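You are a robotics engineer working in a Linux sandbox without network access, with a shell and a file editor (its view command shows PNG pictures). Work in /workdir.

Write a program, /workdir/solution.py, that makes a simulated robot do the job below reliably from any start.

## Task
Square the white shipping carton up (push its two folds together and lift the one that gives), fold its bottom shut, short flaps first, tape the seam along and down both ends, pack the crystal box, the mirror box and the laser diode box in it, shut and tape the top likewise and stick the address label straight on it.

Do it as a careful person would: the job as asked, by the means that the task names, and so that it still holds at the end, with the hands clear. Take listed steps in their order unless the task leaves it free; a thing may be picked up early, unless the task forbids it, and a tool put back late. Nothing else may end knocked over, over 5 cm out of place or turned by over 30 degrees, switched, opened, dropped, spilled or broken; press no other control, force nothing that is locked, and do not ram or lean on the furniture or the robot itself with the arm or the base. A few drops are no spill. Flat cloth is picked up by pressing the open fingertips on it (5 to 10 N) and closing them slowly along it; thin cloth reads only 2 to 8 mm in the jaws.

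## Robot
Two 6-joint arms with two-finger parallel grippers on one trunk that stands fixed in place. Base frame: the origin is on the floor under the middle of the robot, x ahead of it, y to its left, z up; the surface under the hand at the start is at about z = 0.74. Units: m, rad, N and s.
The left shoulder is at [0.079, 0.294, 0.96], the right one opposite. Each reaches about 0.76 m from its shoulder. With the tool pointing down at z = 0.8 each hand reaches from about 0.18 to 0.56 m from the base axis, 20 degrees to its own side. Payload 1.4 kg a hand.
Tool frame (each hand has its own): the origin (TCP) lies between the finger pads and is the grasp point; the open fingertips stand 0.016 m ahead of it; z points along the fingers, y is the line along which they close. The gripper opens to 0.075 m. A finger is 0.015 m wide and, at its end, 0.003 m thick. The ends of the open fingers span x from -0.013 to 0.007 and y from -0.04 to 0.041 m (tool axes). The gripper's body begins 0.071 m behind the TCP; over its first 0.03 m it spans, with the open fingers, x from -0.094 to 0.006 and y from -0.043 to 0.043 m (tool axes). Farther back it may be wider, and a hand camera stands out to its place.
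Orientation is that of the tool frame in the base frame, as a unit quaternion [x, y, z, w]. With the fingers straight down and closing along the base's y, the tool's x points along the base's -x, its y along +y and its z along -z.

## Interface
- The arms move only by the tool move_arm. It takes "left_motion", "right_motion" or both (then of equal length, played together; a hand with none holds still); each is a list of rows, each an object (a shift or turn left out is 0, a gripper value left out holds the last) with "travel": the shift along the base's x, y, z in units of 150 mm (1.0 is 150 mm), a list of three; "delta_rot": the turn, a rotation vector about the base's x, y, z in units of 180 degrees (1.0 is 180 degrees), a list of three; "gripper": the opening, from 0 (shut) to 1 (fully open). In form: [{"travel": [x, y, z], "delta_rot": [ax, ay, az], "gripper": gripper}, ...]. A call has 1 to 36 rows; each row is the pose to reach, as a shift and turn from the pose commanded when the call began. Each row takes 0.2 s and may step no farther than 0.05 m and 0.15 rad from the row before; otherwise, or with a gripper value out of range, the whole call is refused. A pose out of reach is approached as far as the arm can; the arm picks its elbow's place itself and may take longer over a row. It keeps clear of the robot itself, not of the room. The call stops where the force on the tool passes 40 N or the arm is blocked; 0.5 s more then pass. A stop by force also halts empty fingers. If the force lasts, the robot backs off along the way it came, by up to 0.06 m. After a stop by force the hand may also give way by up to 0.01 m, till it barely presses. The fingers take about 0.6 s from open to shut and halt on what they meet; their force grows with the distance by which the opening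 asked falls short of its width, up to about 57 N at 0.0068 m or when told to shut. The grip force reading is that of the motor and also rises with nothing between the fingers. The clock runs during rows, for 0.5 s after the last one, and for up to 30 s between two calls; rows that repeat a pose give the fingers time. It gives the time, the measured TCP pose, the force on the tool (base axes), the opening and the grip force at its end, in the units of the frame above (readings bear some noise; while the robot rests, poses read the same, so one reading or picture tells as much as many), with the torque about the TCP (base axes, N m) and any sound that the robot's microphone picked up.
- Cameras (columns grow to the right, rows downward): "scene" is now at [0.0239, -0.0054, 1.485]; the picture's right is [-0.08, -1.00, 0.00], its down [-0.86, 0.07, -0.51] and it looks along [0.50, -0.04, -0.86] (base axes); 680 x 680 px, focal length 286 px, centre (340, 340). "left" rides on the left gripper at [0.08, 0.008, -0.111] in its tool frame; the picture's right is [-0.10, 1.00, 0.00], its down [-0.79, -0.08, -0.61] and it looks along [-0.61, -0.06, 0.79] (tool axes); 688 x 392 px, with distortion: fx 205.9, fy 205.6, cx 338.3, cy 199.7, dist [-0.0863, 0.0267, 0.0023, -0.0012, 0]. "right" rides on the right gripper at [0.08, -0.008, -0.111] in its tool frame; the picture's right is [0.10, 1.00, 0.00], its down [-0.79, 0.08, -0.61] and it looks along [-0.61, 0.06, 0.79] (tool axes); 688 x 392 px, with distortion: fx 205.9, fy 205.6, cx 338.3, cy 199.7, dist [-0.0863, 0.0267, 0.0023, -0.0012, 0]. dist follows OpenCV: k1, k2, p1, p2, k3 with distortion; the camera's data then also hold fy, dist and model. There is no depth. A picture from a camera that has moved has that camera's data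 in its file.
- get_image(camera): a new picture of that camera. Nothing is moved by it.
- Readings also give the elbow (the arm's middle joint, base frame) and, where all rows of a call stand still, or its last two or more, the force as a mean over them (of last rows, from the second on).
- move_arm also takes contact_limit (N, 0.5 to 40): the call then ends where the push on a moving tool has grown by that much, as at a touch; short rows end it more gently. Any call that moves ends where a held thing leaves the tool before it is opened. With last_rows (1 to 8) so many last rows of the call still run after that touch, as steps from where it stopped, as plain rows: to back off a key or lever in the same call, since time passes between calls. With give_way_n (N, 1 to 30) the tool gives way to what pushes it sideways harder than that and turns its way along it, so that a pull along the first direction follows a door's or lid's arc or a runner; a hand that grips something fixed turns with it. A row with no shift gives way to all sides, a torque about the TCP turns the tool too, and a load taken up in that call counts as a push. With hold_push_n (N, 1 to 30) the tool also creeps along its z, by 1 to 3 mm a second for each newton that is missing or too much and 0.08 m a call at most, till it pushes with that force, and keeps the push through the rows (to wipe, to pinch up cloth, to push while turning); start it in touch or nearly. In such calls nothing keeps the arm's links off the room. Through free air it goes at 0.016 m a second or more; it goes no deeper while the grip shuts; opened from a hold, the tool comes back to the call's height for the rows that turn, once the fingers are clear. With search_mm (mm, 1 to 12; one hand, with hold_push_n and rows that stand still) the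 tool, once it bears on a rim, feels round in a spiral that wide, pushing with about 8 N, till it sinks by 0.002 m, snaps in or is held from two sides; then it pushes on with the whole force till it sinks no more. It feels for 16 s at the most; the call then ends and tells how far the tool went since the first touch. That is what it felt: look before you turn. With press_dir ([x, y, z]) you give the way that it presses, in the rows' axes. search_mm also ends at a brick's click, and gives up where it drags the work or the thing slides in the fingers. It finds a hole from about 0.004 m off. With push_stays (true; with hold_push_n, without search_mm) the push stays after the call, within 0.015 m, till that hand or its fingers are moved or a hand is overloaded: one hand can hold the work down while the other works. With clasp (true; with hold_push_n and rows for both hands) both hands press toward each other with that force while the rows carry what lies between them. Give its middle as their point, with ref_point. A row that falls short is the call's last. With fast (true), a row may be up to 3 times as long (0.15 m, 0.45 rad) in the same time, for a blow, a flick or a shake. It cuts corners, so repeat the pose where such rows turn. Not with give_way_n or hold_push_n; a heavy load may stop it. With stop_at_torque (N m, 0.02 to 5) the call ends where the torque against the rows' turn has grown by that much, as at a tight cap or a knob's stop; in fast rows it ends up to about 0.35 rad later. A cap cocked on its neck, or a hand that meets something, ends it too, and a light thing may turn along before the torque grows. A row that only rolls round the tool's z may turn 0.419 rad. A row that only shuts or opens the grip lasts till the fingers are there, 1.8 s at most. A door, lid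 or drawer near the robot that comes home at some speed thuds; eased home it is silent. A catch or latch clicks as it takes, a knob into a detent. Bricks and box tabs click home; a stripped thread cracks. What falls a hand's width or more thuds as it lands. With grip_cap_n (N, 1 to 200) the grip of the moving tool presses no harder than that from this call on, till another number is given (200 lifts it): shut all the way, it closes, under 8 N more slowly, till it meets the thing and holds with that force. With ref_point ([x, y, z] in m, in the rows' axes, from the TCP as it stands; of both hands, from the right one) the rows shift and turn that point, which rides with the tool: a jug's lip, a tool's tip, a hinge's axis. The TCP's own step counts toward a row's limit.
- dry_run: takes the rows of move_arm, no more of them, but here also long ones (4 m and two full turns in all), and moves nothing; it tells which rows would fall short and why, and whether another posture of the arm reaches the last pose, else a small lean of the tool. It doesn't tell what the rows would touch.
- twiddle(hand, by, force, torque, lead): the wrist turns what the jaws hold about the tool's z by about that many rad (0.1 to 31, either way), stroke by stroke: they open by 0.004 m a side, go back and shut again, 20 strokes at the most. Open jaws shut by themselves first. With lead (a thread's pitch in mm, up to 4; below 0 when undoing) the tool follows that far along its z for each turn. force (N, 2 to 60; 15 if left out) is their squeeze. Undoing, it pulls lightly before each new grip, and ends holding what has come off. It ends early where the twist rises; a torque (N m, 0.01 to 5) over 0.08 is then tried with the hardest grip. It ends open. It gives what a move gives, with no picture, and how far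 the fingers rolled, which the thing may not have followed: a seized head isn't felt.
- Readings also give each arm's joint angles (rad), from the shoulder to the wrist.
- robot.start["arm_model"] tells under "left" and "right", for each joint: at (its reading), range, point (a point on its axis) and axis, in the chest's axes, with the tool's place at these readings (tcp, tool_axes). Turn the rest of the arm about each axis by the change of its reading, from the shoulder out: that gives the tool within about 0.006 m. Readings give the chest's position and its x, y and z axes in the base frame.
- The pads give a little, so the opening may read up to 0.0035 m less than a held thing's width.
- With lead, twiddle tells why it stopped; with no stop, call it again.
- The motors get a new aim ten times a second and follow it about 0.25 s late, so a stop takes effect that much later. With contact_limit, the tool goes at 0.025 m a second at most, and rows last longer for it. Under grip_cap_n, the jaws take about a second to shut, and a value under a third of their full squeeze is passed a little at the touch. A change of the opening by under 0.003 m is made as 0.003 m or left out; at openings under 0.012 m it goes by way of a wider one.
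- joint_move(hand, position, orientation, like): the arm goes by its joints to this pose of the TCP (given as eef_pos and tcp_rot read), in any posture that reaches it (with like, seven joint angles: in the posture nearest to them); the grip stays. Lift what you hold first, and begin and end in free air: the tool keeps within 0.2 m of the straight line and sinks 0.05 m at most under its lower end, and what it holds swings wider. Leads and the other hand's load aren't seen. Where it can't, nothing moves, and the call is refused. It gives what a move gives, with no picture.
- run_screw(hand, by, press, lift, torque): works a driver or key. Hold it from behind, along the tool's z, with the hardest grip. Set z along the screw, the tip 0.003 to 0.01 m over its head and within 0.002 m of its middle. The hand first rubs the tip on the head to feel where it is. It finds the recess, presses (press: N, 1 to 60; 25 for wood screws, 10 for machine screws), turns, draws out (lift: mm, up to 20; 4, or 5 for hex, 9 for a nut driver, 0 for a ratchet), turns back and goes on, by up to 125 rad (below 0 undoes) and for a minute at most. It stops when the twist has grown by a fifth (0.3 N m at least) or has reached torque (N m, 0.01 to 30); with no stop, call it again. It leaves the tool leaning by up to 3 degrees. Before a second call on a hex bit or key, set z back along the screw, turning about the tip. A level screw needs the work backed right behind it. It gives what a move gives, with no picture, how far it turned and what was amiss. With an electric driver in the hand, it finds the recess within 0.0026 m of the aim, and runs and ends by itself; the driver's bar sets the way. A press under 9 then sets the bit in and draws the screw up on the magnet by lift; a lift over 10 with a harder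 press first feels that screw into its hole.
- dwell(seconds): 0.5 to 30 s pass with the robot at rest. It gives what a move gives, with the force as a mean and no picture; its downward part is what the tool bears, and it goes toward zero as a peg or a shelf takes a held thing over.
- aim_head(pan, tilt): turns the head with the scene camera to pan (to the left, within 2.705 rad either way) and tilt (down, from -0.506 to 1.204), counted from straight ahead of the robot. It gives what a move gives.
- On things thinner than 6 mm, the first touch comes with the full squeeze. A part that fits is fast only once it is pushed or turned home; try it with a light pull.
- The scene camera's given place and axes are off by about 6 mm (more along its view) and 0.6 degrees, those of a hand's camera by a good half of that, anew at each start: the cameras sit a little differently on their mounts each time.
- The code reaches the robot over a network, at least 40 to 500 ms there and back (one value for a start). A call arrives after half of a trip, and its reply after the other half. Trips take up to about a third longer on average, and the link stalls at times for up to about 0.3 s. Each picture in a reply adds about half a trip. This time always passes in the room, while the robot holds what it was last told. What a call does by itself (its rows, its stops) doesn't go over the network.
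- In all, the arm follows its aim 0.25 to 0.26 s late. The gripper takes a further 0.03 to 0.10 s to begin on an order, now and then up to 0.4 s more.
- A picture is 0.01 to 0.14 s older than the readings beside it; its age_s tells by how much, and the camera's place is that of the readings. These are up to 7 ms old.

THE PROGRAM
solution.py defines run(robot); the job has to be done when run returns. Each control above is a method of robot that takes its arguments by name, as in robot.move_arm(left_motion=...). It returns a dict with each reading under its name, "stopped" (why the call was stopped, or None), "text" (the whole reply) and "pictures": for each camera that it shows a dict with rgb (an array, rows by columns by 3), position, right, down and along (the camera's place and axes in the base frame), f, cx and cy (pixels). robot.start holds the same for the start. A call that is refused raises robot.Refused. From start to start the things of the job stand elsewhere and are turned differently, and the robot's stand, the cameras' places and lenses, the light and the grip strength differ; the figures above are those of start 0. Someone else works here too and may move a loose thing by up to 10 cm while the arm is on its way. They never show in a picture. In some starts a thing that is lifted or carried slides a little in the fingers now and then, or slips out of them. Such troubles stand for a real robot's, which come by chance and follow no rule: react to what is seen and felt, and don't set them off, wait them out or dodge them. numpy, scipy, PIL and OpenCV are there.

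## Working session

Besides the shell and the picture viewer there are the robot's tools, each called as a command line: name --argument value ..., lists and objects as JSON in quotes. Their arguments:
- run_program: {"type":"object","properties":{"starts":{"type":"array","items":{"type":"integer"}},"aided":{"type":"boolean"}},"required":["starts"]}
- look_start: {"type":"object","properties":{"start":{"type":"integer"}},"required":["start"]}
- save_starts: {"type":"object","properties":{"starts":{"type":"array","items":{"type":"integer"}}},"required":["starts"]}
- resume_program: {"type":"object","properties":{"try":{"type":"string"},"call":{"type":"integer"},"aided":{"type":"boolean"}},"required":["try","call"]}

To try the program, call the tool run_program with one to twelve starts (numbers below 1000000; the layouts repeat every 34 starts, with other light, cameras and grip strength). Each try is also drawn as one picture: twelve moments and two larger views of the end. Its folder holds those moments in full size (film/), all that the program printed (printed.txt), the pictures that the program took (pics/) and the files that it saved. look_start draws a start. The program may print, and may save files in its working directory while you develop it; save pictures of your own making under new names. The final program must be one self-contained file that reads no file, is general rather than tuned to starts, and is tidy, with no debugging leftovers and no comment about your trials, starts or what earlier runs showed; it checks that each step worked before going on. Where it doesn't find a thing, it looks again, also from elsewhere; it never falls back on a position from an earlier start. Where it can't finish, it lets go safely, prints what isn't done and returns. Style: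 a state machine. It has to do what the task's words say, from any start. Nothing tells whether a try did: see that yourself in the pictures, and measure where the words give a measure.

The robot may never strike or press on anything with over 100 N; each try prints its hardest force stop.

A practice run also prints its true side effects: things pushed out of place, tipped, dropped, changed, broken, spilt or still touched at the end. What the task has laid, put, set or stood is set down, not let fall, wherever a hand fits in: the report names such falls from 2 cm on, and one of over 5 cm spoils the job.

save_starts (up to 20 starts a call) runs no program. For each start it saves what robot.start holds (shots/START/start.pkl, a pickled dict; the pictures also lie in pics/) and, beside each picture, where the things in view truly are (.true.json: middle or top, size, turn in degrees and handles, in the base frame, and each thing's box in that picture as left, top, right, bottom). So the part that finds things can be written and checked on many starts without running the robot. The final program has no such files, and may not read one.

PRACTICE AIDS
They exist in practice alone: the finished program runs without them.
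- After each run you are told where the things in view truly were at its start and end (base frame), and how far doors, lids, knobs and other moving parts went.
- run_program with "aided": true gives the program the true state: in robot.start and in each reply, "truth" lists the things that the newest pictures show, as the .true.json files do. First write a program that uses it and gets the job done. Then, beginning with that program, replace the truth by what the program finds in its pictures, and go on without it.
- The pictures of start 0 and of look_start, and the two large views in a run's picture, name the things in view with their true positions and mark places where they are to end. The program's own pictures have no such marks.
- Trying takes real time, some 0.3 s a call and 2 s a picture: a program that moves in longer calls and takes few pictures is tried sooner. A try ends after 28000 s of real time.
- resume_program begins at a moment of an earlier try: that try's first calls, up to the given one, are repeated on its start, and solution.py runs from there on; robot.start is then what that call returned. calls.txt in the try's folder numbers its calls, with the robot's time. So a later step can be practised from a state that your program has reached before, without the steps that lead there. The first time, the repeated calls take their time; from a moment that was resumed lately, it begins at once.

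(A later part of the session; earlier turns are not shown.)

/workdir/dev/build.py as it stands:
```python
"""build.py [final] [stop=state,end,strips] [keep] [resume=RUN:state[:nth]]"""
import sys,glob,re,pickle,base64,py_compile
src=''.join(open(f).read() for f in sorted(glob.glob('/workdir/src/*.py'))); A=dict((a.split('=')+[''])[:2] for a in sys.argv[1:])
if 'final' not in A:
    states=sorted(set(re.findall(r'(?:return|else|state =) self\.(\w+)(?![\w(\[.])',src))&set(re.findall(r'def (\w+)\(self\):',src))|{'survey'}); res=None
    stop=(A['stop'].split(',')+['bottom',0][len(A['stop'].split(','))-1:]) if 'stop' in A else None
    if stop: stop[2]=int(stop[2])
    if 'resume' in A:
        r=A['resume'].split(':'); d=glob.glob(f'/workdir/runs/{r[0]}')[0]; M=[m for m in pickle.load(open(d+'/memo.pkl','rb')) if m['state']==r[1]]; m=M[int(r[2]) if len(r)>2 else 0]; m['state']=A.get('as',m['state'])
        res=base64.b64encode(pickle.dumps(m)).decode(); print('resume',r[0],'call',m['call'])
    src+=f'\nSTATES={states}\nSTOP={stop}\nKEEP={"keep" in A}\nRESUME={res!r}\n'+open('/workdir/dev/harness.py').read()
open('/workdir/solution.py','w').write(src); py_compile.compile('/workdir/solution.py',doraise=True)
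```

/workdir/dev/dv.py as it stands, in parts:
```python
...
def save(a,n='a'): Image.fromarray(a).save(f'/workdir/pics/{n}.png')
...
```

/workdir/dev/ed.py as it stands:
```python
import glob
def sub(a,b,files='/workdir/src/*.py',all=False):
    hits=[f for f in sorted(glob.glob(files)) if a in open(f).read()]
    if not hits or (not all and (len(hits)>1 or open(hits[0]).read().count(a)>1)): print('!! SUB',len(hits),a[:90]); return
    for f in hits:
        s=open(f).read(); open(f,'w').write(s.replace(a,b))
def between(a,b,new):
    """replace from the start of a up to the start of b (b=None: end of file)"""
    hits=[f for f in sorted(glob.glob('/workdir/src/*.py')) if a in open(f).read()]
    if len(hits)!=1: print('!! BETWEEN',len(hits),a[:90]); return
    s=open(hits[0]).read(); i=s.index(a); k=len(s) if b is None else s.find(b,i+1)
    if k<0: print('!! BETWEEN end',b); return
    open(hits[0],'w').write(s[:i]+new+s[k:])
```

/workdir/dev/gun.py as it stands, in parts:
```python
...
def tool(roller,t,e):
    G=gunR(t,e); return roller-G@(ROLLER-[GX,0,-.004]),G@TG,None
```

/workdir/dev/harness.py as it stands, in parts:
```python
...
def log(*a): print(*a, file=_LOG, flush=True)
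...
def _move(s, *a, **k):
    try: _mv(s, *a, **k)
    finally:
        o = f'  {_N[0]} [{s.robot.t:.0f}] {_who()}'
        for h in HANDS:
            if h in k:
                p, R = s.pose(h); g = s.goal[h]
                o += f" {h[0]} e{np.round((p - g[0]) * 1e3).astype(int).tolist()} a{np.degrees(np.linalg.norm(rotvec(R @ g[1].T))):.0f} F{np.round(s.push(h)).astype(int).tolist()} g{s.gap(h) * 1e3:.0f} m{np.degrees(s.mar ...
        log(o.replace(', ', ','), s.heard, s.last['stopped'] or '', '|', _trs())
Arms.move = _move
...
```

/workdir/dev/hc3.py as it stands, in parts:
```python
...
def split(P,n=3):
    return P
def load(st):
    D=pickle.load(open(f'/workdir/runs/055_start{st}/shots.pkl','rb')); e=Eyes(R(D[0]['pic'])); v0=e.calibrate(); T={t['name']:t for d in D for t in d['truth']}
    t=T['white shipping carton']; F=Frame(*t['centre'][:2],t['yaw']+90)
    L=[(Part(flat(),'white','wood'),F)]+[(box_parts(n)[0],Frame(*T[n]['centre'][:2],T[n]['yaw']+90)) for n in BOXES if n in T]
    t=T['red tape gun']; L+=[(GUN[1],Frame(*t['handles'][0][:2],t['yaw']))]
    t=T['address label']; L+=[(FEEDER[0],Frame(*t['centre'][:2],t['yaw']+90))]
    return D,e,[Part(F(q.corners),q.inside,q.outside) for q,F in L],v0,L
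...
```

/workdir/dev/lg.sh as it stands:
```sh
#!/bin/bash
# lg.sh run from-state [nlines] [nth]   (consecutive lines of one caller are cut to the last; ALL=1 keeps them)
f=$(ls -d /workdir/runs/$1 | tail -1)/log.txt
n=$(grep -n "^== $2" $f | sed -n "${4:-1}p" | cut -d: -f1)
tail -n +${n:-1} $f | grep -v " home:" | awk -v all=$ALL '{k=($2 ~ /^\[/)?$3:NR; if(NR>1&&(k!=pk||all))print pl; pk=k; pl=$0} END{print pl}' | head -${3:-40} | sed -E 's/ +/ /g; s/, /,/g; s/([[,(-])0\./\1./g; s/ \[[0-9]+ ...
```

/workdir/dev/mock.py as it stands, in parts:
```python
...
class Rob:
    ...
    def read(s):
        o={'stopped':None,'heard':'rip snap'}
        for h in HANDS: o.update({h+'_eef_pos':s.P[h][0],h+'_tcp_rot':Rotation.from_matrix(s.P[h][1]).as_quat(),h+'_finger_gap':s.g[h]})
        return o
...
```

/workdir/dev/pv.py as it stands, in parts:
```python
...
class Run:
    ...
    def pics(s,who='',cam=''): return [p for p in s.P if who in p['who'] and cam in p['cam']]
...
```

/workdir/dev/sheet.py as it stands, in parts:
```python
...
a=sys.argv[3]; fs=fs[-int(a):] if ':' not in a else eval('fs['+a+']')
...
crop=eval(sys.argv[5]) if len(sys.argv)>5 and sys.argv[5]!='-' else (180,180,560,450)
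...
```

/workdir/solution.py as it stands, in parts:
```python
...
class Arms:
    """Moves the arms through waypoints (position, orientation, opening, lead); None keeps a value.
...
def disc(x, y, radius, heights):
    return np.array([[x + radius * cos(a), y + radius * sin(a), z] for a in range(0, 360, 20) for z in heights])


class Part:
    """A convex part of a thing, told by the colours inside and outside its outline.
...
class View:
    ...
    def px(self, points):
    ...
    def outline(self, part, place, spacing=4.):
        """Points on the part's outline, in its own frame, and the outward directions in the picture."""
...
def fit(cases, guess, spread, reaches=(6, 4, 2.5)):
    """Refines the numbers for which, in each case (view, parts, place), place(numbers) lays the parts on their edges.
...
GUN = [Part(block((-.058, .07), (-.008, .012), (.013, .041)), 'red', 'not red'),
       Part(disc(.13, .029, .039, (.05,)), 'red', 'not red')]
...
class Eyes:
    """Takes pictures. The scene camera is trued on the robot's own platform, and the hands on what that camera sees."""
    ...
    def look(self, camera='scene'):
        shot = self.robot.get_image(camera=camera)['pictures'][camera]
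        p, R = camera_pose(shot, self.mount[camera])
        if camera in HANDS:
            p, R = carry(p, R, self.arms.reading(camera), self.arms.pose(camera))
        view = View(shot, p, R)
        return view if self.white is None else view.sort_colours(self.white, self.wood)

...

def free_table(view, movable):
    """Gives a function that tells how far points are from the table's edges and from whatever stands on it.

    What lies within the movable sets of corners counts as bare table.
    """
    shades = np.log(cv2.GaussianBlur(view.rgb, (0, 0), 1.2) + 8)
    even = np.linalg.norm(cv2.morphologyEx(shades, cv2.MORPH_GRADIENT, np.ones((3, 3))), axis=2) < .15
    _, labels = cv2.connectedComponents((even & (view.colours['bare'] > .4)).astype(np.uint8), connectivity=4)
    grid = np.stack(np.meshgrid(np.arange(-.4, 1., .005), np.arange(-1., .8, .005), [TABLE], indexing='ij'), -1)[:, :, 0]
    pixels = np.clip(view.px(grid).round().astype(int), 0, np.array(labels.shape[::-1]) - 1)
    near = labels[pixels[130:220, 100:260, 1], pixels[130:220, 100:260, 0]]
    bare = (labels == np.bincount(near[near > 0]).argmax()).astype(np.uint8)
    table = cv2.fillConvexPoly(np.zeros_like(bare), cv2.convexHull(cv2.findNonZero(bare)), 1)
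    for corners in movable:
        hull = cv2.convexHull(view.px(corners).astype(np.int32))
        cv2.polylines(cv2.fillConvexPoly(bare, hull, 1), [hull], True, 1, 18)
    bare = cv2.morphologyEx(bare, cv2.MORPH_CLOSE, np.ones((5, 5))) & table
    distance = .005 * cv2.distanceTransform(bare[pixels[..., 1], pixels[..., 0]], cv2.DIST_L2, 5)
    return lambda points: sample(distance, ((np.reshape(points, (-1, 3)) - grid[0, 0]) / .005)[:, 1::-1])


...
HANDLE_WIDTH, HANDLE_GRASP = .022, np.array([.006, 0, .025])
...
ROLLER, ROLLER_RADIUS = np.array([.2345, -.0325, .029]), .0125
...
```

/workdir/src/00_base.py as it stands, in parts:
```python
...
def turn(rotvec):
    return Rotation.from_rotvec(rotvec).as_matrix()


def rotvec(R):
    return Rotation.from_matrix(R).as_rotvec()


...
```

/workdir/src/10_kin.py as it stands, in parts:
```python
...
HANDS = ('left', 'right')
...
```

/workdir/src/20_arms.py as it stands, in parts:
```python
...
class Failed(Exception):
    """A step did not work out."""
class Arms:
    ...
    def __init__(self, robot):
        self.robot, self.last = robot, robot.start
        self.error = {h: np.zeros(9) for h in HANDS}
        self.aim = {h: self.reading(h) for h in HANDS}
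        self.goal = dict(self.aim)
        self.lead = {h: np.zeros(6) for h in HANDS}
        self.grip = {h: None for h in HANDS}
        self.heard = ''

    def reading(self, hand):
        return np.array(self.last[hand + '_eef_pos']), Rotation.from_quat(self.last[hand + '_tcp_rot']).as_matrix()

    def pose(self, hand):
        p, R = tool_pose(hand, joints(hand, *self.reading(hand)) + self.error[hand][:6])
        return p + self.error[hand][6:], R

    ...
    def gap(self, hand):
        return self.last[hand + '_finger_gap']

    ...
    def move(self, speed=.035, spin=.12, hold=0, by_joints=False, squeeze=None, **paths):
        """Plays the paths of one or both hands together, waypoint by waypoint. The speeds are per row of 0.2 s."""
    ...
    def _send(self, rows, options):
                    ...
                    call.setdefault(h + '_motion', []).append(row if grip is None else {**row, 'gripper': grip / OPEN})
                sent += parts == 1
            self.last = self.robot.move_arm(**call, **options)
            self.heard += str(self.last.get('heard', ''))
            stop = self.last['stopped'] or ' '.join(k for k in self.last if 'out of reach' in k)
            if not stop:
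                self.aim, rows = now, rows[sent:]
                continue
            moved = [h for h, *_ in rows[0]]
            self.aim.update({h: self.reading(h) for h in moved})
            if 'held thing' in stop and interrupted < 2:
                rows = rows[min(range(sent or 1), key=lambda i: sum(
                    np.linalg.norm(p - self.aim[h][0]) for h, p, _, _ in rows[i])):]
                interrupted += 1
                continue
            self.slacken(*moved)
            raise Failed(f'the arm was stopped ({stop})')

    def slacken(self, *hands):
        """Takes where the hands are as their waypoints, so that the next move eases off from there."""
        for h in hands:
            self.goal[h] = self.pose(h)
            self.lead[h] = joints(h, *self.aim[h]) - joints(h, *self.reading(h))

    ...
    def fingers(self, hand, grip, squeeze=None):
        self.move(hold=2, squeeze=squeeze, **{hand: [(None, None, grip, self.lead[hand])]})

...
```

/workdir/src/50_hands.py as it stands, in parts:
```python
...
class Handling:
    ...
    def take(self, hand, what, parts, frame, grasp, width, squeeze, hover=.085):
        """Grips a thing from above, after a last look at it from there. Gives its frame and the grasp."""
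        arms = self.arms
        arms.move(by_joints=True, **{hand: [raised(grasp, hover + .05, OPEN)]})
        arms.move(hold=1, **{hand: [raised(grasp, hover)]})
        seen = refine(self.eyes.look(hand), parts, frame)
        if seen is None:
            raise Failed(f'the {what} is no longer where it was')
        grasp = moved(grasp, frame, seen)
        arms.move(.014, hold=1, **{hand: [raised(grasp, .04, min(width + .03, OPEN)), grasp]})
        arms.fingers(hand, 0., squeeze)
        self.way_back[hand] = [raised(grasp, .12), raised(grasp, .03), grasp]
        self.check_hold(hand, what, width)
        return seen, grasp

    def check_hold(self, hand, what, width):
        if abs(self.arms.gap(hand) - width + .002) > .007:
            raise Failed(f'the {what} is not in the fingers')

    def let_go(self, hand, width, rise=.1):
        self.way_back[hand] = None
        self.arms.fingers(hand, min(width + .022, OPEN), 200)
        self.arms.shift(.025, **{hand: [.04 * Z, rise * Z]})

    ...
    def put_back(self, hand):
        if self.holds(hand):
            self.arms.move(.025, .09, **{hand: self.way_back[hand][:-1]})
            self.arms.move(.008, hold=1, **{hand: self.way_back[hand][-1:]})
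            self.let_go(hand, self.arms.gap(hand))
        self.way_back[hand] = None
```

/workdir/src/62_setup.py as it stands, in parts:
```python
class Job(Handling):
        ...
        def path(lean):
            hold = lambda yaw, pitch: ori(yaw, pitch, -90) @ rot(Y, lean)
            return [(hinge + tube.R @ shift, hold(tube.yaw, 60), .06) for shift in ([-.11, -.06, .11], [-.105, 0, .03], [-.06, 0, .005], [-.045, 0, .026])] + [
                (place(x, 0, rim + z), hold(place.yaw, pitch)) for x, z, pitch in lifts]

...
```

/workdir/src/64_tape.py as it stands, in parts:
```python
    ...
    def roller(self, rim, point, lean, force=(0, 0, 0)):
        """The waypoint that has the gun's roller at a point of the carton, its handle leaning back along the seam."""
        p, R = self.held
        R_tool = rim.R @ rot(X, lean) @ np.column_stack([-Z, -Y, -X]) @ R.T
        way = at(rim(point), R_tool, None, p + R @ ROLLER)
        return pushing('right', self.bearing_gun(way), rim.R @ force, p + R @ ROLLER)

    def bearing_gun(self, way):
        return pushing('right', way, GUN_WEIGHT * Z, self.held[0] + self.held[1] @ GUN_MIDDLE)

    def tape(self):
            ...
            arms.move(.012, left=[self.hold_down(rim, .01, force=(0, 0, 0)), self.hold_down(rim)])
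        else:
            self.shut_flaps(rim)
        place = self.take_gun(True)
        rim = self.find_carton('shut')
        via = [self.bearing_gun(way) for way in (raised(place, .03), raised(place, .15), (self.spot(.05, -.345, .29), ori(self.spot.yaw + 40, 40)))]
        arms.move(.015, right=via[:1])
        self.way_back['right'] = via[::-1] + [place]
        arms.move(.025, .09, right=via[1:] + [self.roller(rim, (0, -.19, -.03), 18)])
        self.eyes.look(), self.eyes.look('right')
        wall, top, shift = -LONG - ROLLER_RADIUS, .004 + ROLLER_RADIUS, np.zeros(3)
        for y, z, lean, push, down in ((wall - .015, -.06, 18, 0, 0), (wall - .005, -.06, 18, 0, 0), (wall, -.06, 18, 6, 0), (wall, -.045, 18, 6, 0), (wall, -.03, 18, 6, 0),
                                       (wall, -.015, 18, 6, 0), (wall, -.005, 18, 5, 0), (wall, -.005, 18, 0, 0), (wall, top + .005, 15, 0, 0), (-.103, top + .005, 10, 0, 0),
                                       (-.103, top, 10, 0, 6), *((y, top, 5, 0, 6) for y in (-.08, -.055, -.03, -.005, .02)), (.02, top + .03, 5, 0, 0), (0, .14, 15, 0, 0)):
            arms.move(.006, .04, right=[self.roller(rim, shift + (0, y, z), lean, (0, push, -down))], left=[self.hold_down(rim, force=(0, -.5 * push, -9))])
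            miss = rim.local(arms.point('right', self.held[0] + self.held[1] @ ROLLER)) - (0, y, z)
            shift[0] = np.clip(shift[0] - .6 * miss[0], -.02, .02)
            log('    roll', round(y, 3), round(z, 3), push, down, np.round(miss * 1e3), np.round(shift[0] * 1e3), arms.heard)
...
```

View /workdir/runs/080_start20/film.png

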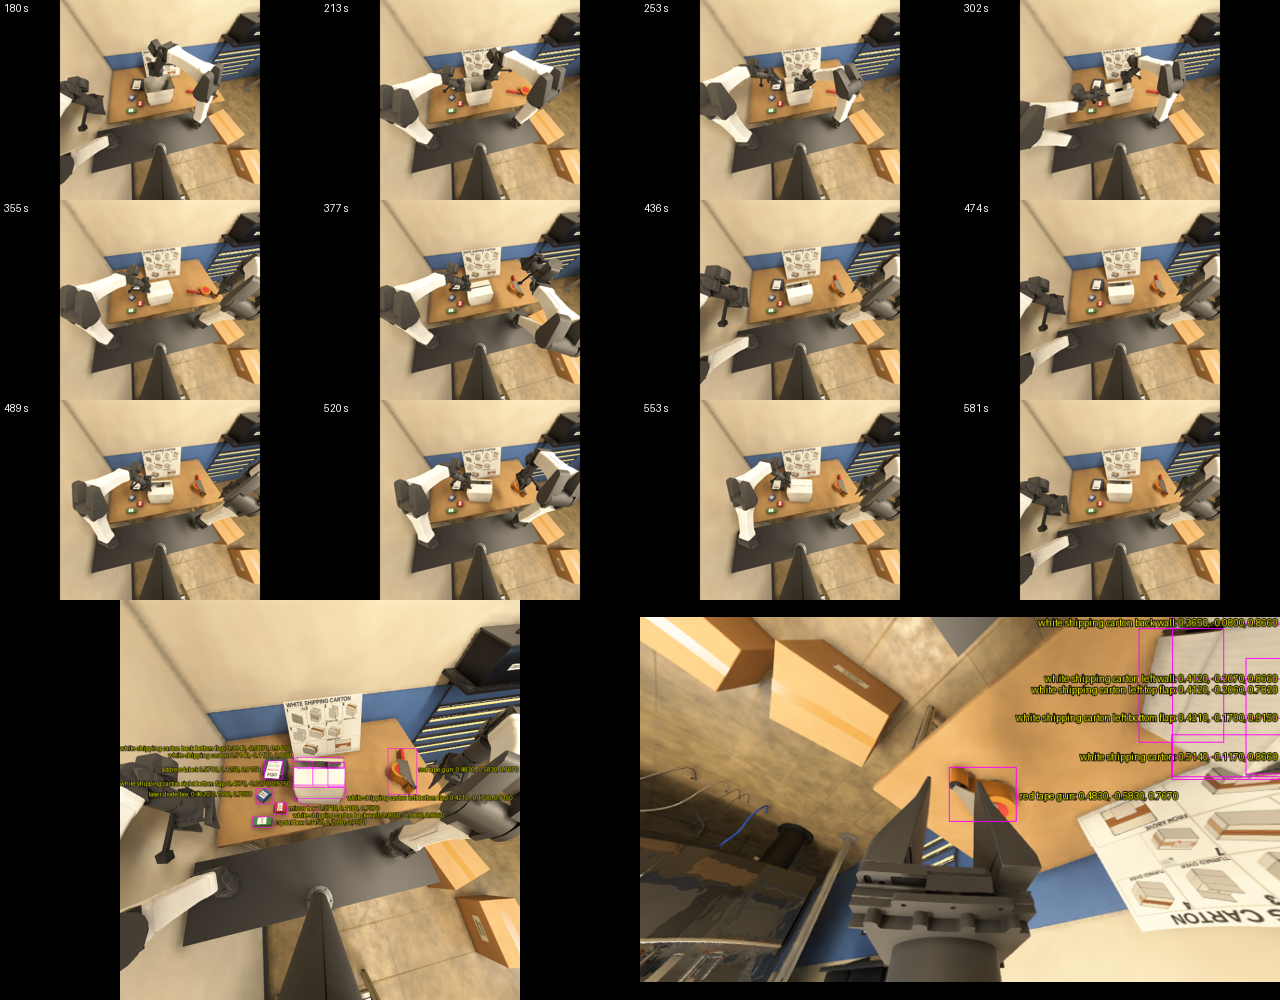

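```bash
cd /workdir; cat > /tmp/e.py <<'EOF'
import sys; sys.path.insert(0,'dev')
from ed import *
between("            moved = [h for h, *_ in rows[0]]", "    def slacken(", '''            still = tuple((h, *self.aim[h], None) for h in HANDS if h + '_motion' not in call)
            self.aim = {h: self.reading(h) for h in HANDS}
            if 'held thing' not in stop or self.carrying or interrupted == 2:
                self.slacken(*HANDS)
                raise Failed(f'the arm was stopped ({stop})')
            reached = min(range(sent or 1), key=lambda i: sum(np.linalg.norm(p - self.aim[h][0]) for h, p, _, _ in rows[i]))
            rows, interrupted = [row + still for row in rows[reached:]], interrupted + 1

''')
sub("        self.heard = ''\n\n    def reading", "        self.heard, self.carrying = '', False\n\n    def reading")
sub("        self.check_hold(hand, what, width)\n        return seen, grasp","        self.check_hold(hand, what, width)\n        arms.carrying = True\n        return seen, grasp")
sub("""        self.way_back[hand] = None
        self.arms.fingers(""","""        self.way_back[hand], self.arms.carrying = None, False
        self.arms.fingers(""")
sub("""            self.let_go(hand, self.arms.gap(hand))
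        self.way_back[hand] = None""","""            self.let_go(hand, self.arms.gap(hand))
        self.way_back[hand] = None
        self.arms.carrying = any(self.way_back.values())""")
sub("        arms.move(.025, .09, right=via[1:] + [self.roller(rim, (0, -.19, -.03), 18)])\n","""        for way in via[1:] + [self.roller(rim, (0, -.19, -.03), 18)]:
            (p0, R0) = arms.goal['right']
            for t in np.linspace(0, 1, 6)[1:]:
                arms.move(.025, .09, right=[self.bearing_gun((p0 + t * (way[0] - p0), turn(t * rotvec(way[1] @ R0.T)) @ R0))])
""")
EOF
python3 /tmp/e.py; python3 - <<'EOF'
s=open('/workdir/dev/harness.py').read()
s=s.replace("""        log(o.replace(', ', ','), s.heard""","""        if s.carrying:
            for n, t in _T.items():
                for h in HANDS:
                    if _J[0].way_back[h] and ('gun' in n) == (h == 'right') and 'carton' not in n and 'label' not in n:
                        p, R = s.pose(h); c = R.T @ (np.array(t['centre']) - p)
                        if np.linalg.norm(c) < (.15 if h == 'right' else .04): o += f" H{np.round(c * 1e3).astype(int).tolist()} gf{s.last[h + '_grip_force']:.0f}"
        log(o.replace(', ', ','), s.heard""")
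open('/workdir/dev/harness.py','w').write(s)
EOF
python3 dev/build.py keep resume=079_start20:tape stop=turn_carton
```

```text
resume 079_start20 call 167
```

resume_program --try "079_start20" --call 167 --aided true

```text
start 20: the program ran to its end; ended at 458 s after 60 calls; force stops 0; side effects: none; picture: runs/081_start20/film.png
truly, at the start (base frame, m): white shipping carton middle [0.41, -0.111, 0.742], turned -88.0 degrees; crystal box middle [0.315, 0.209, 0.757], turned 171.0 degrees; white shipping carton inside top [0.365, -0.113, 0.818], turned -88.0 degrees; mirror box middle [0.371, 0.118, 0.757], turned -10.0 degrees; laser diode box middle [0.462, 0.199, 0.755], turned 42.0 degrees; address label middle [0.578, 0.125, 0.815], turned -105.0 degrees; white shipping carton front bottom flap middle [0.321, -0.114, 0.742], turned to 0.0 degrees (shut 90.0, open 0.0); white shipping carton left bottom flap middle [0.324, -0.079, 0.748], turned to 0.0 degrees (shut 90.0, open 0.0); white shipping carton back bottom flap middle [0.326, -0.264, 0.751], turned to 0.0 degrees (shut 90.0, open 0.0); white shipping carton left wall middle [0.409, -0.076, 0.748], turned to 2.0 degrees (shut 90.0, open 0.0); white shipping carton back wall middle [0.415, -0.261, 0.751], turned to 178.0 degrees (shut 90.0, open 0.0); white shipping carton left top flap middle [0.493, -0.073, 0.748], turned to 0.0 degrees (shut 90.0, open 0.0); white shipping carton front top flap middle [0.498, -0.108, 0.742], turned to 0.0 degrees (shut 90.0, open 0.0); white shipping carton back top flap middle [0.503, -0.258, 0.751], turned to 0.0 degrees (shut 90.0, open 0.0); label feeder middle [0.604, 0.119, 0.777], turned -105.0 degrees
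truly, at the end (base frame, m): white shipping carton middle [0.335, -0.001, 0.866], turned -89.0 degrees; crystal box middle [0.315, 0.209, 0.757], turned 171.0 degrees; white shipping carton inside top [0.412, 0.001, 0.911], turned -89.0 degrees; mirror box middle [0.369, 0.138, 0.757], turned 2.0 degrees; laser diode box middle [0.462, 0.199, 0.755], turned 42.0 degrees; address label middle [0.578, 0.125, 0.815], turned -105.0 degrees; white shipping carton left wall middle [0.409, 0.113, 0.866], turned to 90.3 degrees (shut 90.0, open 0.0); red tape gun middle [0.376, -0.554, 0.769], turned -111.0 degrees; white shipping carton left bottom flap middle [0.41, 0.075, 0.913], turned to 89.7 degrees (shut 90.0, open 0.0); white shipping carton left top flap middle [0.409, 0.112, 0.782], turned to 1.2 degrees (shut 90.0, open 0.0); white shipping carton front bottom flap middle [0.373, 0.0, 0.917], turned to 89.9 degrees (shut 90.0, open 0.0); white shipping carton back bottom flap middle [0.451, 0.003, 0.917], turned to 89.9 degrees (shut 90.0, open 0.0); white shipping carton front top flap middle [0.335, -0.001, 0.778], turned to 0.2 degrees (shut 90.0, open 0.0); white shipping carton back wall middle [0.489, 0.004, 0.866], turned to 89.7 degrees (shut 90.0, open 0.0); white shipping carton right bottom flap middle [0.413, -0.072, 0.913], turned to 89.7 degrees (shut 90.0, open 0.0); white shipping carton right wall middle [0.415, -0.111, 0.866], turned to 90.3 degrees (shut 90.0, open 0.0)
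truly, parts that move: white shipping carton front bottom flap turns from 90 (shut) to 0 (open) degrees: 0 at the start, 0 to 90.3 on the way, 89.9 at the end; white shipping carton left bottom flap turns from 90 (shut) to 0 (open) degrees: 0 at the start, 0 to 90 on the way, 89.7 at the end; white shipping carton back bottom flap turns from 90 (shut) to 0 (open) degrees: 0 at the start, 0 to 90.3 on the way, 89.9 at the end; white shipping carton left wall turns from 90 (shut) to 0 (open) degrees: 2 at the start, 2 to 90.3 on the way, 90.3 at the end; white shipping carton back wall turns from 90 (shut) to 0 (open) degrees: 178 at the start, 89.7 to 178 on the way, 89.7 at the end; white shipping carton left top flap turns from 90 (shut) to 0 (open) degrees: 0 at the start, 0 to 1.2 on the way, 1.2 at the end; white shipping carton front top flap turns from 90 (shut) to 0 (open) degrees: 0 at the start, -0.1 to 0.6 on the way, 0.2 at the end; white shipping carton back top flap turns from 90 (shut) to 0 (open) degrees: 0 at the start, -0.1 to 0.6 on the way, -0.1 at the end
Done.
```

```bash
cd /workdir; ls runs | tail -1; ALL=1 dev/lg.sh '081*' tape 74 | tail -n +13 | sed 's/C\[.335,-.087,.866\] y-88 t90 w90//; s/bab=90 leb=90 rib=90 frb=90//'
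```

```text
081_start20
 180 :792 r e[1,0,2] F[0,0,-1] g22 | C[.336,-.087,.866] y-88 t90 w90 
 ? find_carton 0.175 shut ('(.413,-.083,2.1)',90.0) T(.412,-.084,2.0)
 182 :1242 r e[-2,-3,-2] F[0,-1,6] g22 H[89,-15,1] gf54 | C[.336,-.087,.866] y-88 t90 w90 
 183 :1247 r e[-3,-3,-2] F[0,-1,6] g22 H[88,-16,-1] gf54 | C[.336,-.087,.866] y-88 t90 w90 
 184 :1247 r e[-3,-4,-2] F[0,-1,6] g22 H[87,-16,-1] gf54 | C[.336,-.087,.866] y-88 t90 w90 
 185 :1247 r e[-3,-4,-1] F[0,-1,5] g22 H[87,-16,0] gf54 | C[.336,-.087,.866] y-88 t90 w90 
 186 :1247 r e[-2,-4,-2] F[0,-1,6] g22 H[87,-16,0] gf54 | C[.336,-.087,.866] y-88 t90 w90 
 187 :1247 r e[-2,-5,-2] F[0,-1,6] g22 H[87,-15,-1] gf54 | C[.336,-.087,.866] y-88 t90 w90 
 188 :1247 r e[-2,-4,0] F[0,-1,4] g22 m19 H[88,-15,8] gf54 | C[.336,-.087,.866] y-88 t90 w90 
 189 :1247 r e[-2,-2,1] F[0,-1,3] g22 m16 H[89,-15,8] gf54 | C[.336,-.087,.866] y-88 t90 w90 
 190 :1247 r e[-1,-2,0] F[-1,-1,3] g22 m14 H[89,-14,8] gf54 | C[.336,-.087,.866] y-88 t90 w90 
 191 :1247 r e[-1,-1,-2] F[-1,-1,4] g22 m13 H[90,-13,7] gf54 | C[.336,-.087,.866] y-88 t90 w90 
 192 :1247 r e[-1,-1,-3] F[-1,-1,4] g22 m15 H[91,-13,7] gf54 | C[.336,-.087,.866] y-88 t90 w90 
 193 :1247 r e[2,0,-2] F[-2,-1,4] g22 H[90,-15,6] gf53 | C[.336,-.087,.866] y-88 t90 w90 
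 194 :1247 r e[3,-1,1] F[-2,-1,4] g22 H[90,-14,5] gf54 | C[.336,-.087,.866] y-88 t90 w90 
 195 :1247 r e[2,0,2] F[-1,0,4] g22 H[88,-15,4] gf54 | C[.336,-.087,.866] y-88 t90 w90 
 196 :1247 r e[2,0,4] F[-2,0,4] g22 H[86,-16,4] gf54 | C[.336,-.087,.866] y-88 t90 w90 
 197 :1247 r e[2,0,6] F[-2,0,3] g22 H[85,-15,4] gf54 | C[.336,-.087,.866] y-88 t90 w90 
 200 :1253 l e[-2,7,-2] F[0,-1,-10] g40 r e[2,0,8] F[-2,0,3] g22 H[86,-15,5] gf54 | C[.336,-.087,.866] y-88 t90 w90 
 roll -.139 -.06 0 0 [ 8. -. 8.] -5.0 
 201 :1253 l e[-2,7,-2] F[0,-1,-10] g40 r e[2,-1,11] F[-3,0,3] g22 H[86,-15,5] gf55 | C[.336,-.087,.866] y-88 t90 w90 
 roll -.129 -.06 0 0 [ 6. -1. 11.] -8.0 
 202 :1253 l e[-5,4,0] F[1,-4,-10] g40 r e[1,4,15] F[0,7,2] g22 H[83,-21,6] gf54 | C[.338,-.081,.87] y-86 t90 w90 
 roll -.124 -.06 6 0 [ 2. 13. 20.] -10.0 
 203 :1253 l e[-5,4,0] F[1,-4,-10] g40 r e[1,4,7] F[-2,7,3] g22 H[84,-21,5] gf54 | C[.337,-.08,.87] y-87 t90 w90 
 roll -.124 -.045 6 0 [-4. 14. 12.] -7.0 
 204 :1253 l e[-5,4,0] F[1,-4,-10] g40 r e[1,4,3] F[-2,7,3] g22 H[84,-22,4] gf54 rip | C[.337,-.08,.87] y-87 t90 w90 
 roll -.124 -.03 6 0 [-5. 15. 9.] -5.0 rip
 205 :1253 l e[-5,4,0] F[1,-4,-10] g40 r e[0,4,4] F[0,7,3] g22 H[84,-21,5] gf54 | C[.337,-.08,.87] y-87 t90 w90 
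 roll -.124 -.015 6 0 [-2. 15. 10.] -3.0 
 206 :1253 l e[-5,6,0] F[1,-4,-11] g40 r e[0,6,6] F[-1,5,3] g22 H[84,-21,4] gf54 | C[.338,-.078,.871] y-87 t90 w90 
 roll -.124 -.005 5 0 [-1. 17. 11.] -2.0 
 207 :1253 l e[-3,6,-1] F[0,-1,-10] g40 r e[2,0,8] F[-2,0,3] g22 H[86,-16,4] gf54 | C[.338,-.081,.87] y-87 t90 w90 
 roll -.124 -.005 0 0 [7. 1. 9.] -7.0 
 208 :1253 l e[-3,6,-1] F[0,-1,-10] g40 r e[3,1,7] F[-4,0,4] g22 H[86,-16,4] gf54 | C[.338,-.081,.87] y-87 t90 w90 
 roll -.124 0.022 0 0 [4. 3. 8.] -9.0 
 209 :1253 l e[-3,6,-1] F[0,-1,-10] g40 r e[2,1,8] F[-3,0,3] g22 H[86,-15,3] gf54 | C[.338,-.081,.869] y-87 t90 w90 
 roll -.103 0.022 0 0 [1. 4. 9.] -10.0 
 210 :1253 l e[-3,7,-2] F[0,-1,-10] g40 r e[-9,-4,-63] a14 F[-2,0,3] g22 H[86,-14,2] gf54 rip,snap | C[.338,-.082,.866] y-87 t90 w90 
 roll -.103 0.017 0 6 [-68. -24. -62.] 20.0 rip,snap
 211 :1253 l e[-3,7,-2] F[0,-1,-10] g40 r e[-11,-11,-69] a16 F[-1,1,3] g22 H[87,-16,3] gf54 | C[.338,-.082,.866] y-87 t90 w90 
 roll -.08 0.017 0 6 [-46. -43. -68.] 20.0 
 212 :1253 l e[-3,7,-2] F[0,-1,-10] g40 r e[-11,-21,-72] a18 F[-1,2,4] g22 H[88,-17,2] gf53 | C[.338,-.082,.866] y-87 t90 w90 
 roll -.055 0.017 0 6 [-46. -66. -71.] 20.0 
 213 :1253 l e[-3,7,-2] F[0,-1,-10] g40 r e[-11,-26,-75] a21 F[-2,3,4] g22 H[87,-17,2] gf54 | C[.333,-.074,.866] y-89 t90 w90 
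 roll -.03 0.017 0 6 [-48. -84. -74.] 20.0 
 214 :1253 l e[-3,7,-2] F[0,-1,-10] g40 r e[-12,-34,-78] a23 F[-1,4,5] g22 H[87,-18,3] gf54 | C[.328,-.066,.867] y-92 t90 w90 
 roll -.005 0.017 0 6 [ -50. -101. -76.] 20.0 
 215 :1253 l e[-3,7,-2] F[0,-1,-10] g40 r e[-10,-30,-75] a22 F[0,3,4] g22 H[88,-17,2] gf54 | C[.33,-.036,.866] y-91 t90 w90 
 roll 0.02 0.017 0 6 [-45. -97. -74.] 20.0 
 216 :1253 l e[-3,7,-2] F[0,-1,-10] g40 r e[3,1,3] F[-3,0,4] g22 H[87,-12,3] gf54 rip,snap | C[.336,-.001,.866] y-89 t90 w90 
 roll 0.02 0.046 0 0 [29. 5. 4.] 3.0 rip,snap
 217 :1253 l e[-3,7,-2] F[0,-1,-10] g40 r e[3,2,8] F[-3,0,3] g22 H[88,-12,1] gf53 | C[.336,-.001,.866] y-89 t90 w90 
 roll 0 0.14 0 0 [14. 7. 10.] -6.0 
 219 :1258 r e[0,0,9] F[0,0,3] g22 H[86,-14,4] gf54 | C[.336,-.001,.866] y-89 t90 w90 
 220 :821 r e[-3,-6,3] F[0,-1,3] g22 H[88,-16,9] gf54 | C[.336,-.001,.866] y-89 t90 w90 
 221 :822 r e[-4,-3,4] F[1,0,-2] g22 H[90,-16,2] gf54 | C[.336,-.001,.866] y-89 t90 w90 
 222 :804 r e[-1,-2,3] F[0,0,-1] g44 | C[.336,-.001,.866] y-89 t90 w90 
 223 :805 r e[-1,0,-3] F[0,0,1] g44 | C[.336,-.001,.866] y-89 t90 w90 
 224 :1260 l e[-1,-2,-4] F[0,1,2] g40 | C[.335,-.001,.866] y-89 t90 w90 
 225 :1261 l e[2,-1,1] F[0,0,-1] g40 m12 r e[-1,-1,-3] F[0,0,1] g75 | C[.335,-.001,.866] y-89 t90 w90 
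== turn_carton bottom call 227 t 458 | C[.335,-.001,.866] y-89 t90 w90 
```

```bash
cd /workdir; ls runs/081_start20/pics/*.png; cat dev/sheet.py; python3 - <<'EOF'
from PIL import Image
import glob
f=sorted(glob.glob('/workdir/runs/081_start20/pics/*.png')); print(f)
S=[x for x in f if 'scene' in x]; R=[x for x in f if 'right' in x]
o=Image.new('RGB',(1376,392+480))
o.paste(Image.open(R[-2]),(0,0)); o.paste(Image.open(R[-1]),(688,0))
o.paste(Image.open(S[-2]).crop((240,220,500,400)).resize((688,476),Image.LANCZOS),(0,392))
o.paste(Image.open(S[-1]).crop((240,220,500,400)).resize((688,476),Image.LANCZOS),(688,392))
o.save('/workdir/pics/a.png')
EOF
```

```text
runs/081_start20/pics/210_scene.png
runs/081_start20/pics/218_scene.png
runs/081_start20/pics/221_right.png
runs/081_start20/pics/224_scene.png
runs/081_start20/pics/242_scene.png
runs/081_start20/pics/243_right.png
runs/081_start20/pics/263_scene.png
runs/081_start20/pics/271_right.png
import sys,glob,os
from PIL import Image, ImageDraw
# sheet.py run pattern lastN [cols] [crop] [scale]
runs=sorted(glob.glob('/workdir/runs/*'),key=lambda d:int(os.path.basename(d).split('_')[0]))
run=runs[-1] if sys.argv[1]=='last' else [r for r in runs if os.path.basename(r).startswith(sys.argv[1])][-1]
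fs=[]
for p in sys.argv[2].split(','): fs+=glob.glob(run+'/pics/*'+p+'.png')
fs=sorted(set(fs),key=lambda f:int(os.path.basename(f).split('_')[0]))
a=sys.argv[3]; fs=fs[-int(a):] if ':' not in a else eval('fs['+a+']')
cols=int(sys.argv[4]) if len(sys.argv)>4 else 3
crop=eval(sys.argv[5]) if len(sys.argv)>5 and sys.argv[5]!='-' else (180,180,560,450)
sc=float(sys.argv[6]) if len(sys.argv)>6 else 1
w,h=int((crop[2]-crop[0])*sc),int((crop[3]-crop[1])*sc)
W=Image.new('RGB',(w*cols,h*((len(fs)+cols-1)//cols)))
for i,f in enumerate(fs):
    im=Image.open(f)
    if 'scene' in f: im=im.crop(crop)
    else: im=im.rotate(180); cw=min(688,int(392*w/h)); im=im.crop((344-cw//2,0,344+cw//2,392))
    im=im.resize((w,h),Image.LANCZOS); ImageDraw.Draw(im).text((3,3),os.path.basename(f)[:-4],fill=(255,0,255)); W.paste(im,((i%cols)*w,(i//cols)*h))
W.save('/workdir/pics/a.png'); print(run,len(fs),W.size)
['/workdir/runs/081_start20/pics/210_scene.png', '/workdir/runs/081_start20/pics/218_scene.png', '/workdir/runs/081_start20/pics/221_right.png', '/workdir/runs/081_start20/pics/224_scene.png', '/workdir/runs/081_start20/pics/242_scene.png', '/workdir/runs/081_start20/pics/243_right.png', '/workdir/runs/081_start20/pics/263_scene.png', '/workdir/runs/081_start20/pics/271_right.png']
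```

View /workdir/pics/a.png

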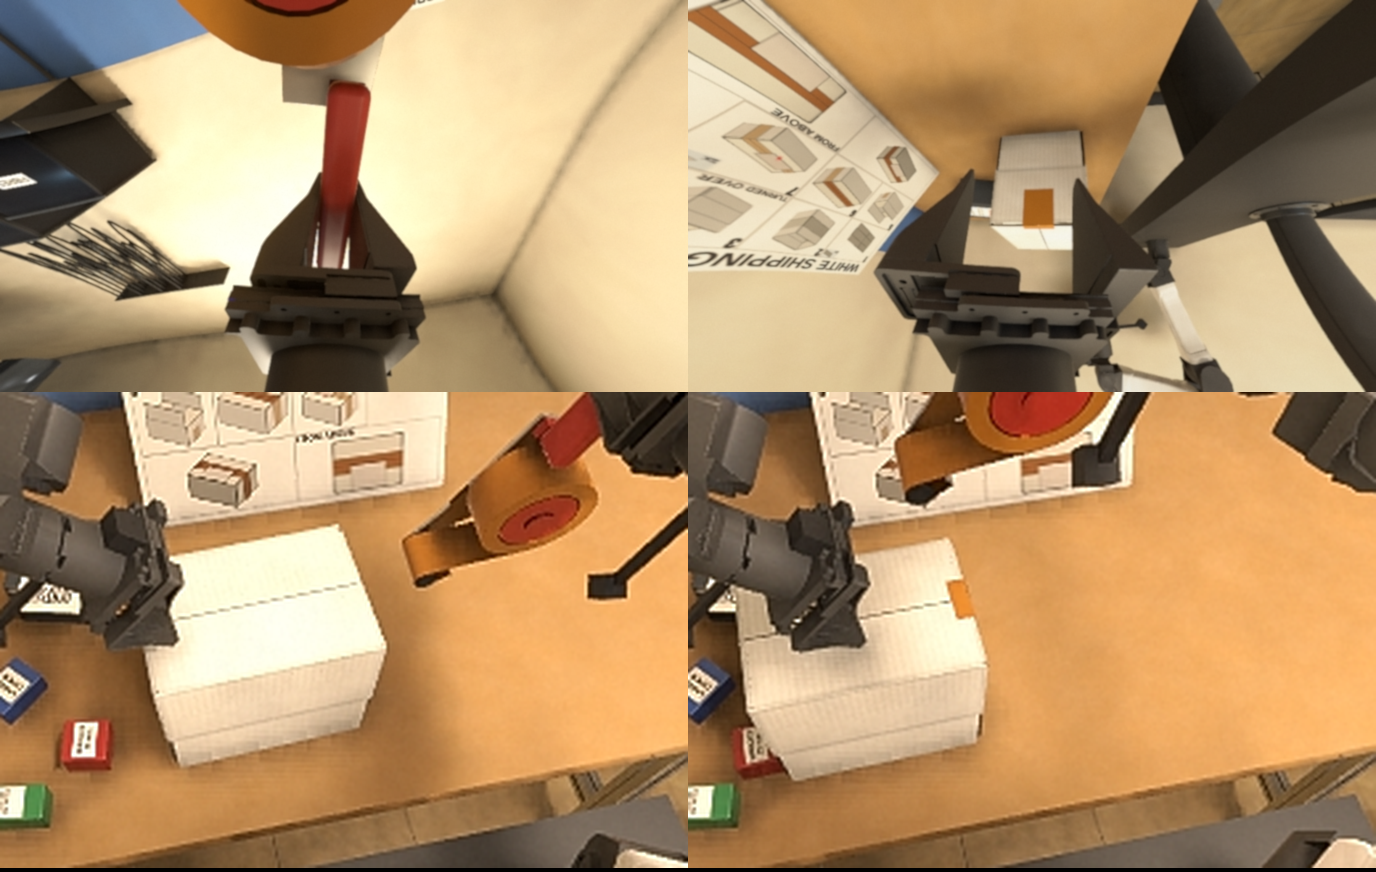

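```bash
cd /workdir; python3 - <<'EOF'
import pickle,json
P=pickle.load(open('runs/081_start20/pics.pkl','rb'))
for i,p in enumerate(P): print(i,p['t'],p['cam'],p['who'])
for k,v in P[4]['truth'].items():
    if 'gun' in k or 'right wall' in k or k.endswith('carton'): print({a:b for a,b in v.items() if a!='box'})
EOF
ls dev; grep -ln "rip\|ROLL" dev/*.py
```

```text
0 333.2 scene search:768<find_carton:1018
1 354.7 scene search:768<take_gun:959
2 361.1 right take:787<take_gun:962
3 365.6 scene search:768<find_carton:1018
4 387.6 scene tape:1248
5 387.6 right tape:1248
6 430.6 scene tape:1257
7 453.1 right tape:1262
{'name': 'white shipping carton', 'centre': [0.336, -0.087, 0.866], 'size': [0.22, 0.101, 0.004], 'yaw': -88.0, 'tilt': 90, 'foot_top_z': [0.816, 0.917]}
{'name': 'red tape gun', 'centre': [0.434, -0.363, 1.014], 'size': [0.307, 0.125, 0.058], 'yaw': 71.0, 'tilt': 97, 'foot_top_z': [0.846, 1.181], 'handles': [[0.423, -0.378, 1.107]]}
{'name': 'white shipping carton right wall', 'centre': [0.417, -0.196, 0.866], 'moves': 'turns', 'axis': [0.0, 0.0, 1.0], 'pivot': [0.342, -0.197, 0.866], 'now': 90.2, 'shut_open': [90.0, 0.0]}
aid.py
b.sh
build.py
cal1.py
cal2.py
cam.py
cm.py
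core.py
dv.py
e1.py
e10.py
e11.py
e12.py
e13.py
e14.py
e15.py
e16.py
e17.py
e18.py
e19.py
e2.py
e20.py
e21.py
e3.py
e4.py
e5.py
e6.py
e7.py
e8.py
e9.py
ed.py
ff.sh
flip.py
gun.py
harness.py
hc.py
hc10.py
hc2.py
hc3.py
hc4.py
hc5.py
hc6.py
hc7.py
hc8.py
hc9.py
k.py
lg.sh
mk.sh
mkr.sh
mock.py
pf.py
pv.py
r1.py
s1.py
s2.py
scan.sh
sheet.py
tables.pkl
tables.py
tp.py
vt.py
x1.py
zl.py
dev/build.py
dev/core.py
dev/dv.py
dev/e14.py
dev/e15.py
dev/e19.py
dev/e20.py
dev/e3.py
dev/gun.py
dev/harness.py
dev/mock.py
dev/s1.py
dev/tp.py
```

```bash
cd /workdir; cat > /tmp/e.py <<'EOF'
import sys; sys.path.insert(0,'dev')
from ed import *
sub('''def free_table(view, movable):''','''def refit_held(views, parts, tool, held):
    """The place and axes, in the tool's frame, of a thing that may have slid between the pads; None if it isn't there."""
    def pose(v):
        return turn(v[3:]) @ held[0] + v[:3], turn(v[3:]) @ held[1]

    def place(v):
        p, R = pose(v)
        return lambda points: tool[0] + (p + points @ R.T) @ tool[1].T

    values, share = max((fit([(view, parts, place) for view in views], [0, 0, 0, 0, pivot, 0], [.01, .002, .008, .02, .15, .02], (16, 10, 6, 4, 2.5))
                         for pivot in (-.15, 0, .15)), key=lambda fitted: fitted[1])
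    return pose(values) if share > .25 else None


def free_table(view, movable):''')
EOF
python3 /tmp/e.py; python3 dev/build.py final; cat dev/vt.py | head -30; cat > dev/held.py <<'EOF'
import sys,pickle; sys.path.insert(0,'/workdir')
exec(open('/workdir/solution.py').read().split('# ======== dev')[0])
from PIL import Image, ImageDraw
run=sys.argv[1]; P=pickle.load(open(f'/workdir/runs/{run}/pics.pkl','rb')); M=pickle.load(open(f'/workdir/runs/{run}/memo.pkl','rb'))[0]
class Rb: pass
def world(p):
    r=Rb(); r.start=p['read']; a=Arms(r); a.error=M['arms']['error']; e=Eyes(r,a); vars(e).update(M['eyes'])
    r.get_image=lambda camera:{'pictures':{camera:p['pic']}}
    return a,e.look(p['cam'])
idx=eval(sys.argv[2]); views=[world(P[i])[1] for i in idx]; a=world(P[idx[0]])[0]; tool=a.pose('right')
R0=np.diag([1.,-1,-1]); held=(-R0@(HANDLE_GRASP+[0,.002,0]),R0)
t=P[idx[0]]['truth']['red tape gun']; print('truth centre',t['centre'],'handle',t['handles'],t['yaw'],t['tilt'])
def show(n,h):
    if h is None: return print(n,None)
    f=lambda q: np.round(tool[0]+tool[1]@(h[0]+h[1]@q),3).tolist()
    print(n,'centre',f(np.array([.096,.021,.029])),'handle',f(np.array([0,0,.027])),'roller',f(ROLLER),'rot',np.round(np.degrees(rotvec(h[1]@R0.T)),1),'shift',np.round((h[0]-held[0])*1e3))
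show('nominal',held)
for n,vs in (('both',views),*[(P[i]['cam'],[v]) for i,v in zip(idx,views)]): show(n,refit_held(vs,GUN,tool,held))
h=refit_held(views,GUN,tool,held); out=Image.new('RGB',(688*len(views),476))
for k,v in enumerate(views):
    im=Image.fromarray(v.rgb.astype(np.uint8)); sc,o=1,np.zeros(2)
    pl=lambda q: tool[0]+(h[0]+q@h[1].T)@tool[1].T
    if v.rgb.shape[0]>600: o=np.round(v.px(pl(np.array([.12,0,.03]))))-[115,79]; im=im.crop((*o,o[0]+229,o[1]+158)).resize((687,474),Image.LANCZOS); sc=3
    d=ImageDraw.Draw(im)
    for part in GUN+[Part(disc(*ROLLER[:2],.0125,(.004,.054)),'a','a')]:
        for u in (v.px(pl(v.outline(part,pl)[0]))+.5-o)*sc if len(v.outline(part,pl)[0]) else []: d.ellipse([*(u-1),*(u+1)],fill=(0,255,0))
    out.paste(im,(688*k,0))
out.save('/workdir/pics/a.png')
EOF
python3 dev/held.py 081_start20 "[4,5]"
```

```text
import glob,pickle,time,sys
for f in sorted(glob.glob('/workdir/src/[0-4]*.py')): exec(open(f).read())
from PIL import Image, ImageDraw
np.set_printoptions(suppress=True,linewidth=200)
class R:
    def __init__(s,p): s.p=p
    def get_image(s,camera): return {'pictures':{camera:s.p}}
def cmp(F,x,y,a,per=360): return 'None' if F is None else f'{(F.p[0]-x)*1e3:3.0f} {(F.p[1]-y)*1e3:3.0f} {wrap(F.yaw-a,per):4.1f}'
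def test(pic,T,tag):
    t0=time.time(); e=Eyes(R(pic),None); v=e.true_scene(); o=[tag]; g=find_gun(v)
    if 'white shipping carton' in T:
        t=T['white shipping carton']; F=Frame(*t['centre'][:2],t['yaw']+90); o.append('C '+cmp(find_flat(v),*F(0,-FLAT_SHIFT)[:2],F.yaw))
    for n in BOXES:
        if n in T: o.append(n[0]+' '+cmp(find_box(v,n,g or Frame(0,-1,0)),*T[n]['centre'][:2],T[n]['yaw']+90,90 if 'mirr' in n else 180))
    if 'red tape gun' in T: t=T['red tape gun']; o.append('G '+cmp(g,*t['handles'][0][:2],t['yaw']))
    if 'address label' in T: t=T['address label']; o.append('L '+cmp(find_label(v),*t['centre'][:2],t['yaw']+90))
    print(' | '.join(o),f'{time.time()-t0:.1f}s'); return v
if __name__=='__main__':
    W=Image.new('RGB',(1600,900))
    for i in range(12):
        D=pickle.load(open(f'/workdir/runs/054_start{i}/shots.pkl','rb')); v=test(D[0]['pic'],{t['name']:t for d in D for t in d['truth']},str(i))
        g=cv2.GaussianBlur(v.rgb,(0,0),1.2); grad=np.linalg.norm(cv2.morphologyEx(np.log(g+8),cv2.MORPH_GRADIENT,np.ones((3,3))),axis=2)
        c=v.colours; im=c['wood'][...,None]*np.array([0,120,0])+c['bare'][...,None]*np.array([0,120,120])+(grad>.15)[...,None]*np.array([255,0,0])
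        W.paste(Image.fromarray(im.clip(0,255).astype('uint8')).crop((130,150,580,487)).resize((400,300)),((i%4)*400,(i//4)*300))
    W.save('/workdir/pics/a.png')
truth centre [0.434, -0.363, 1.014] handle [[0.423, -0.378, 1.107]] 71.0 97
nominal centre [0.426, -0.365, 1.008] handle [0.425, -0.375, 1.105] roller [0.426, -0.272, 0.892] rot [0. 0. 0.] shift [0. 0. 0.]
both centre [0.432, -0.364, 1.006] handle [0.422, -0.375, 1.103] roller [0.446, -0.269, 0.893] rot [-0.3 -5.8  0.7] shift [-0. -0. -4.]
scene centre [0.431, -0.362, 1.007] handle [0.421, -0.374, 1.105] roller [0.443, -0.265, 0.895] rot [-0.4 -5.5  1.3] shift [-2.  1. -5.]
right centre [0.429, -0.365, 1.007] handle [0.423, -0.375, 1.104] roller [0.437, -0.27, 0.892] rot [-0.5 -3.3  0.3] shift [-0.  0. -2.]
```

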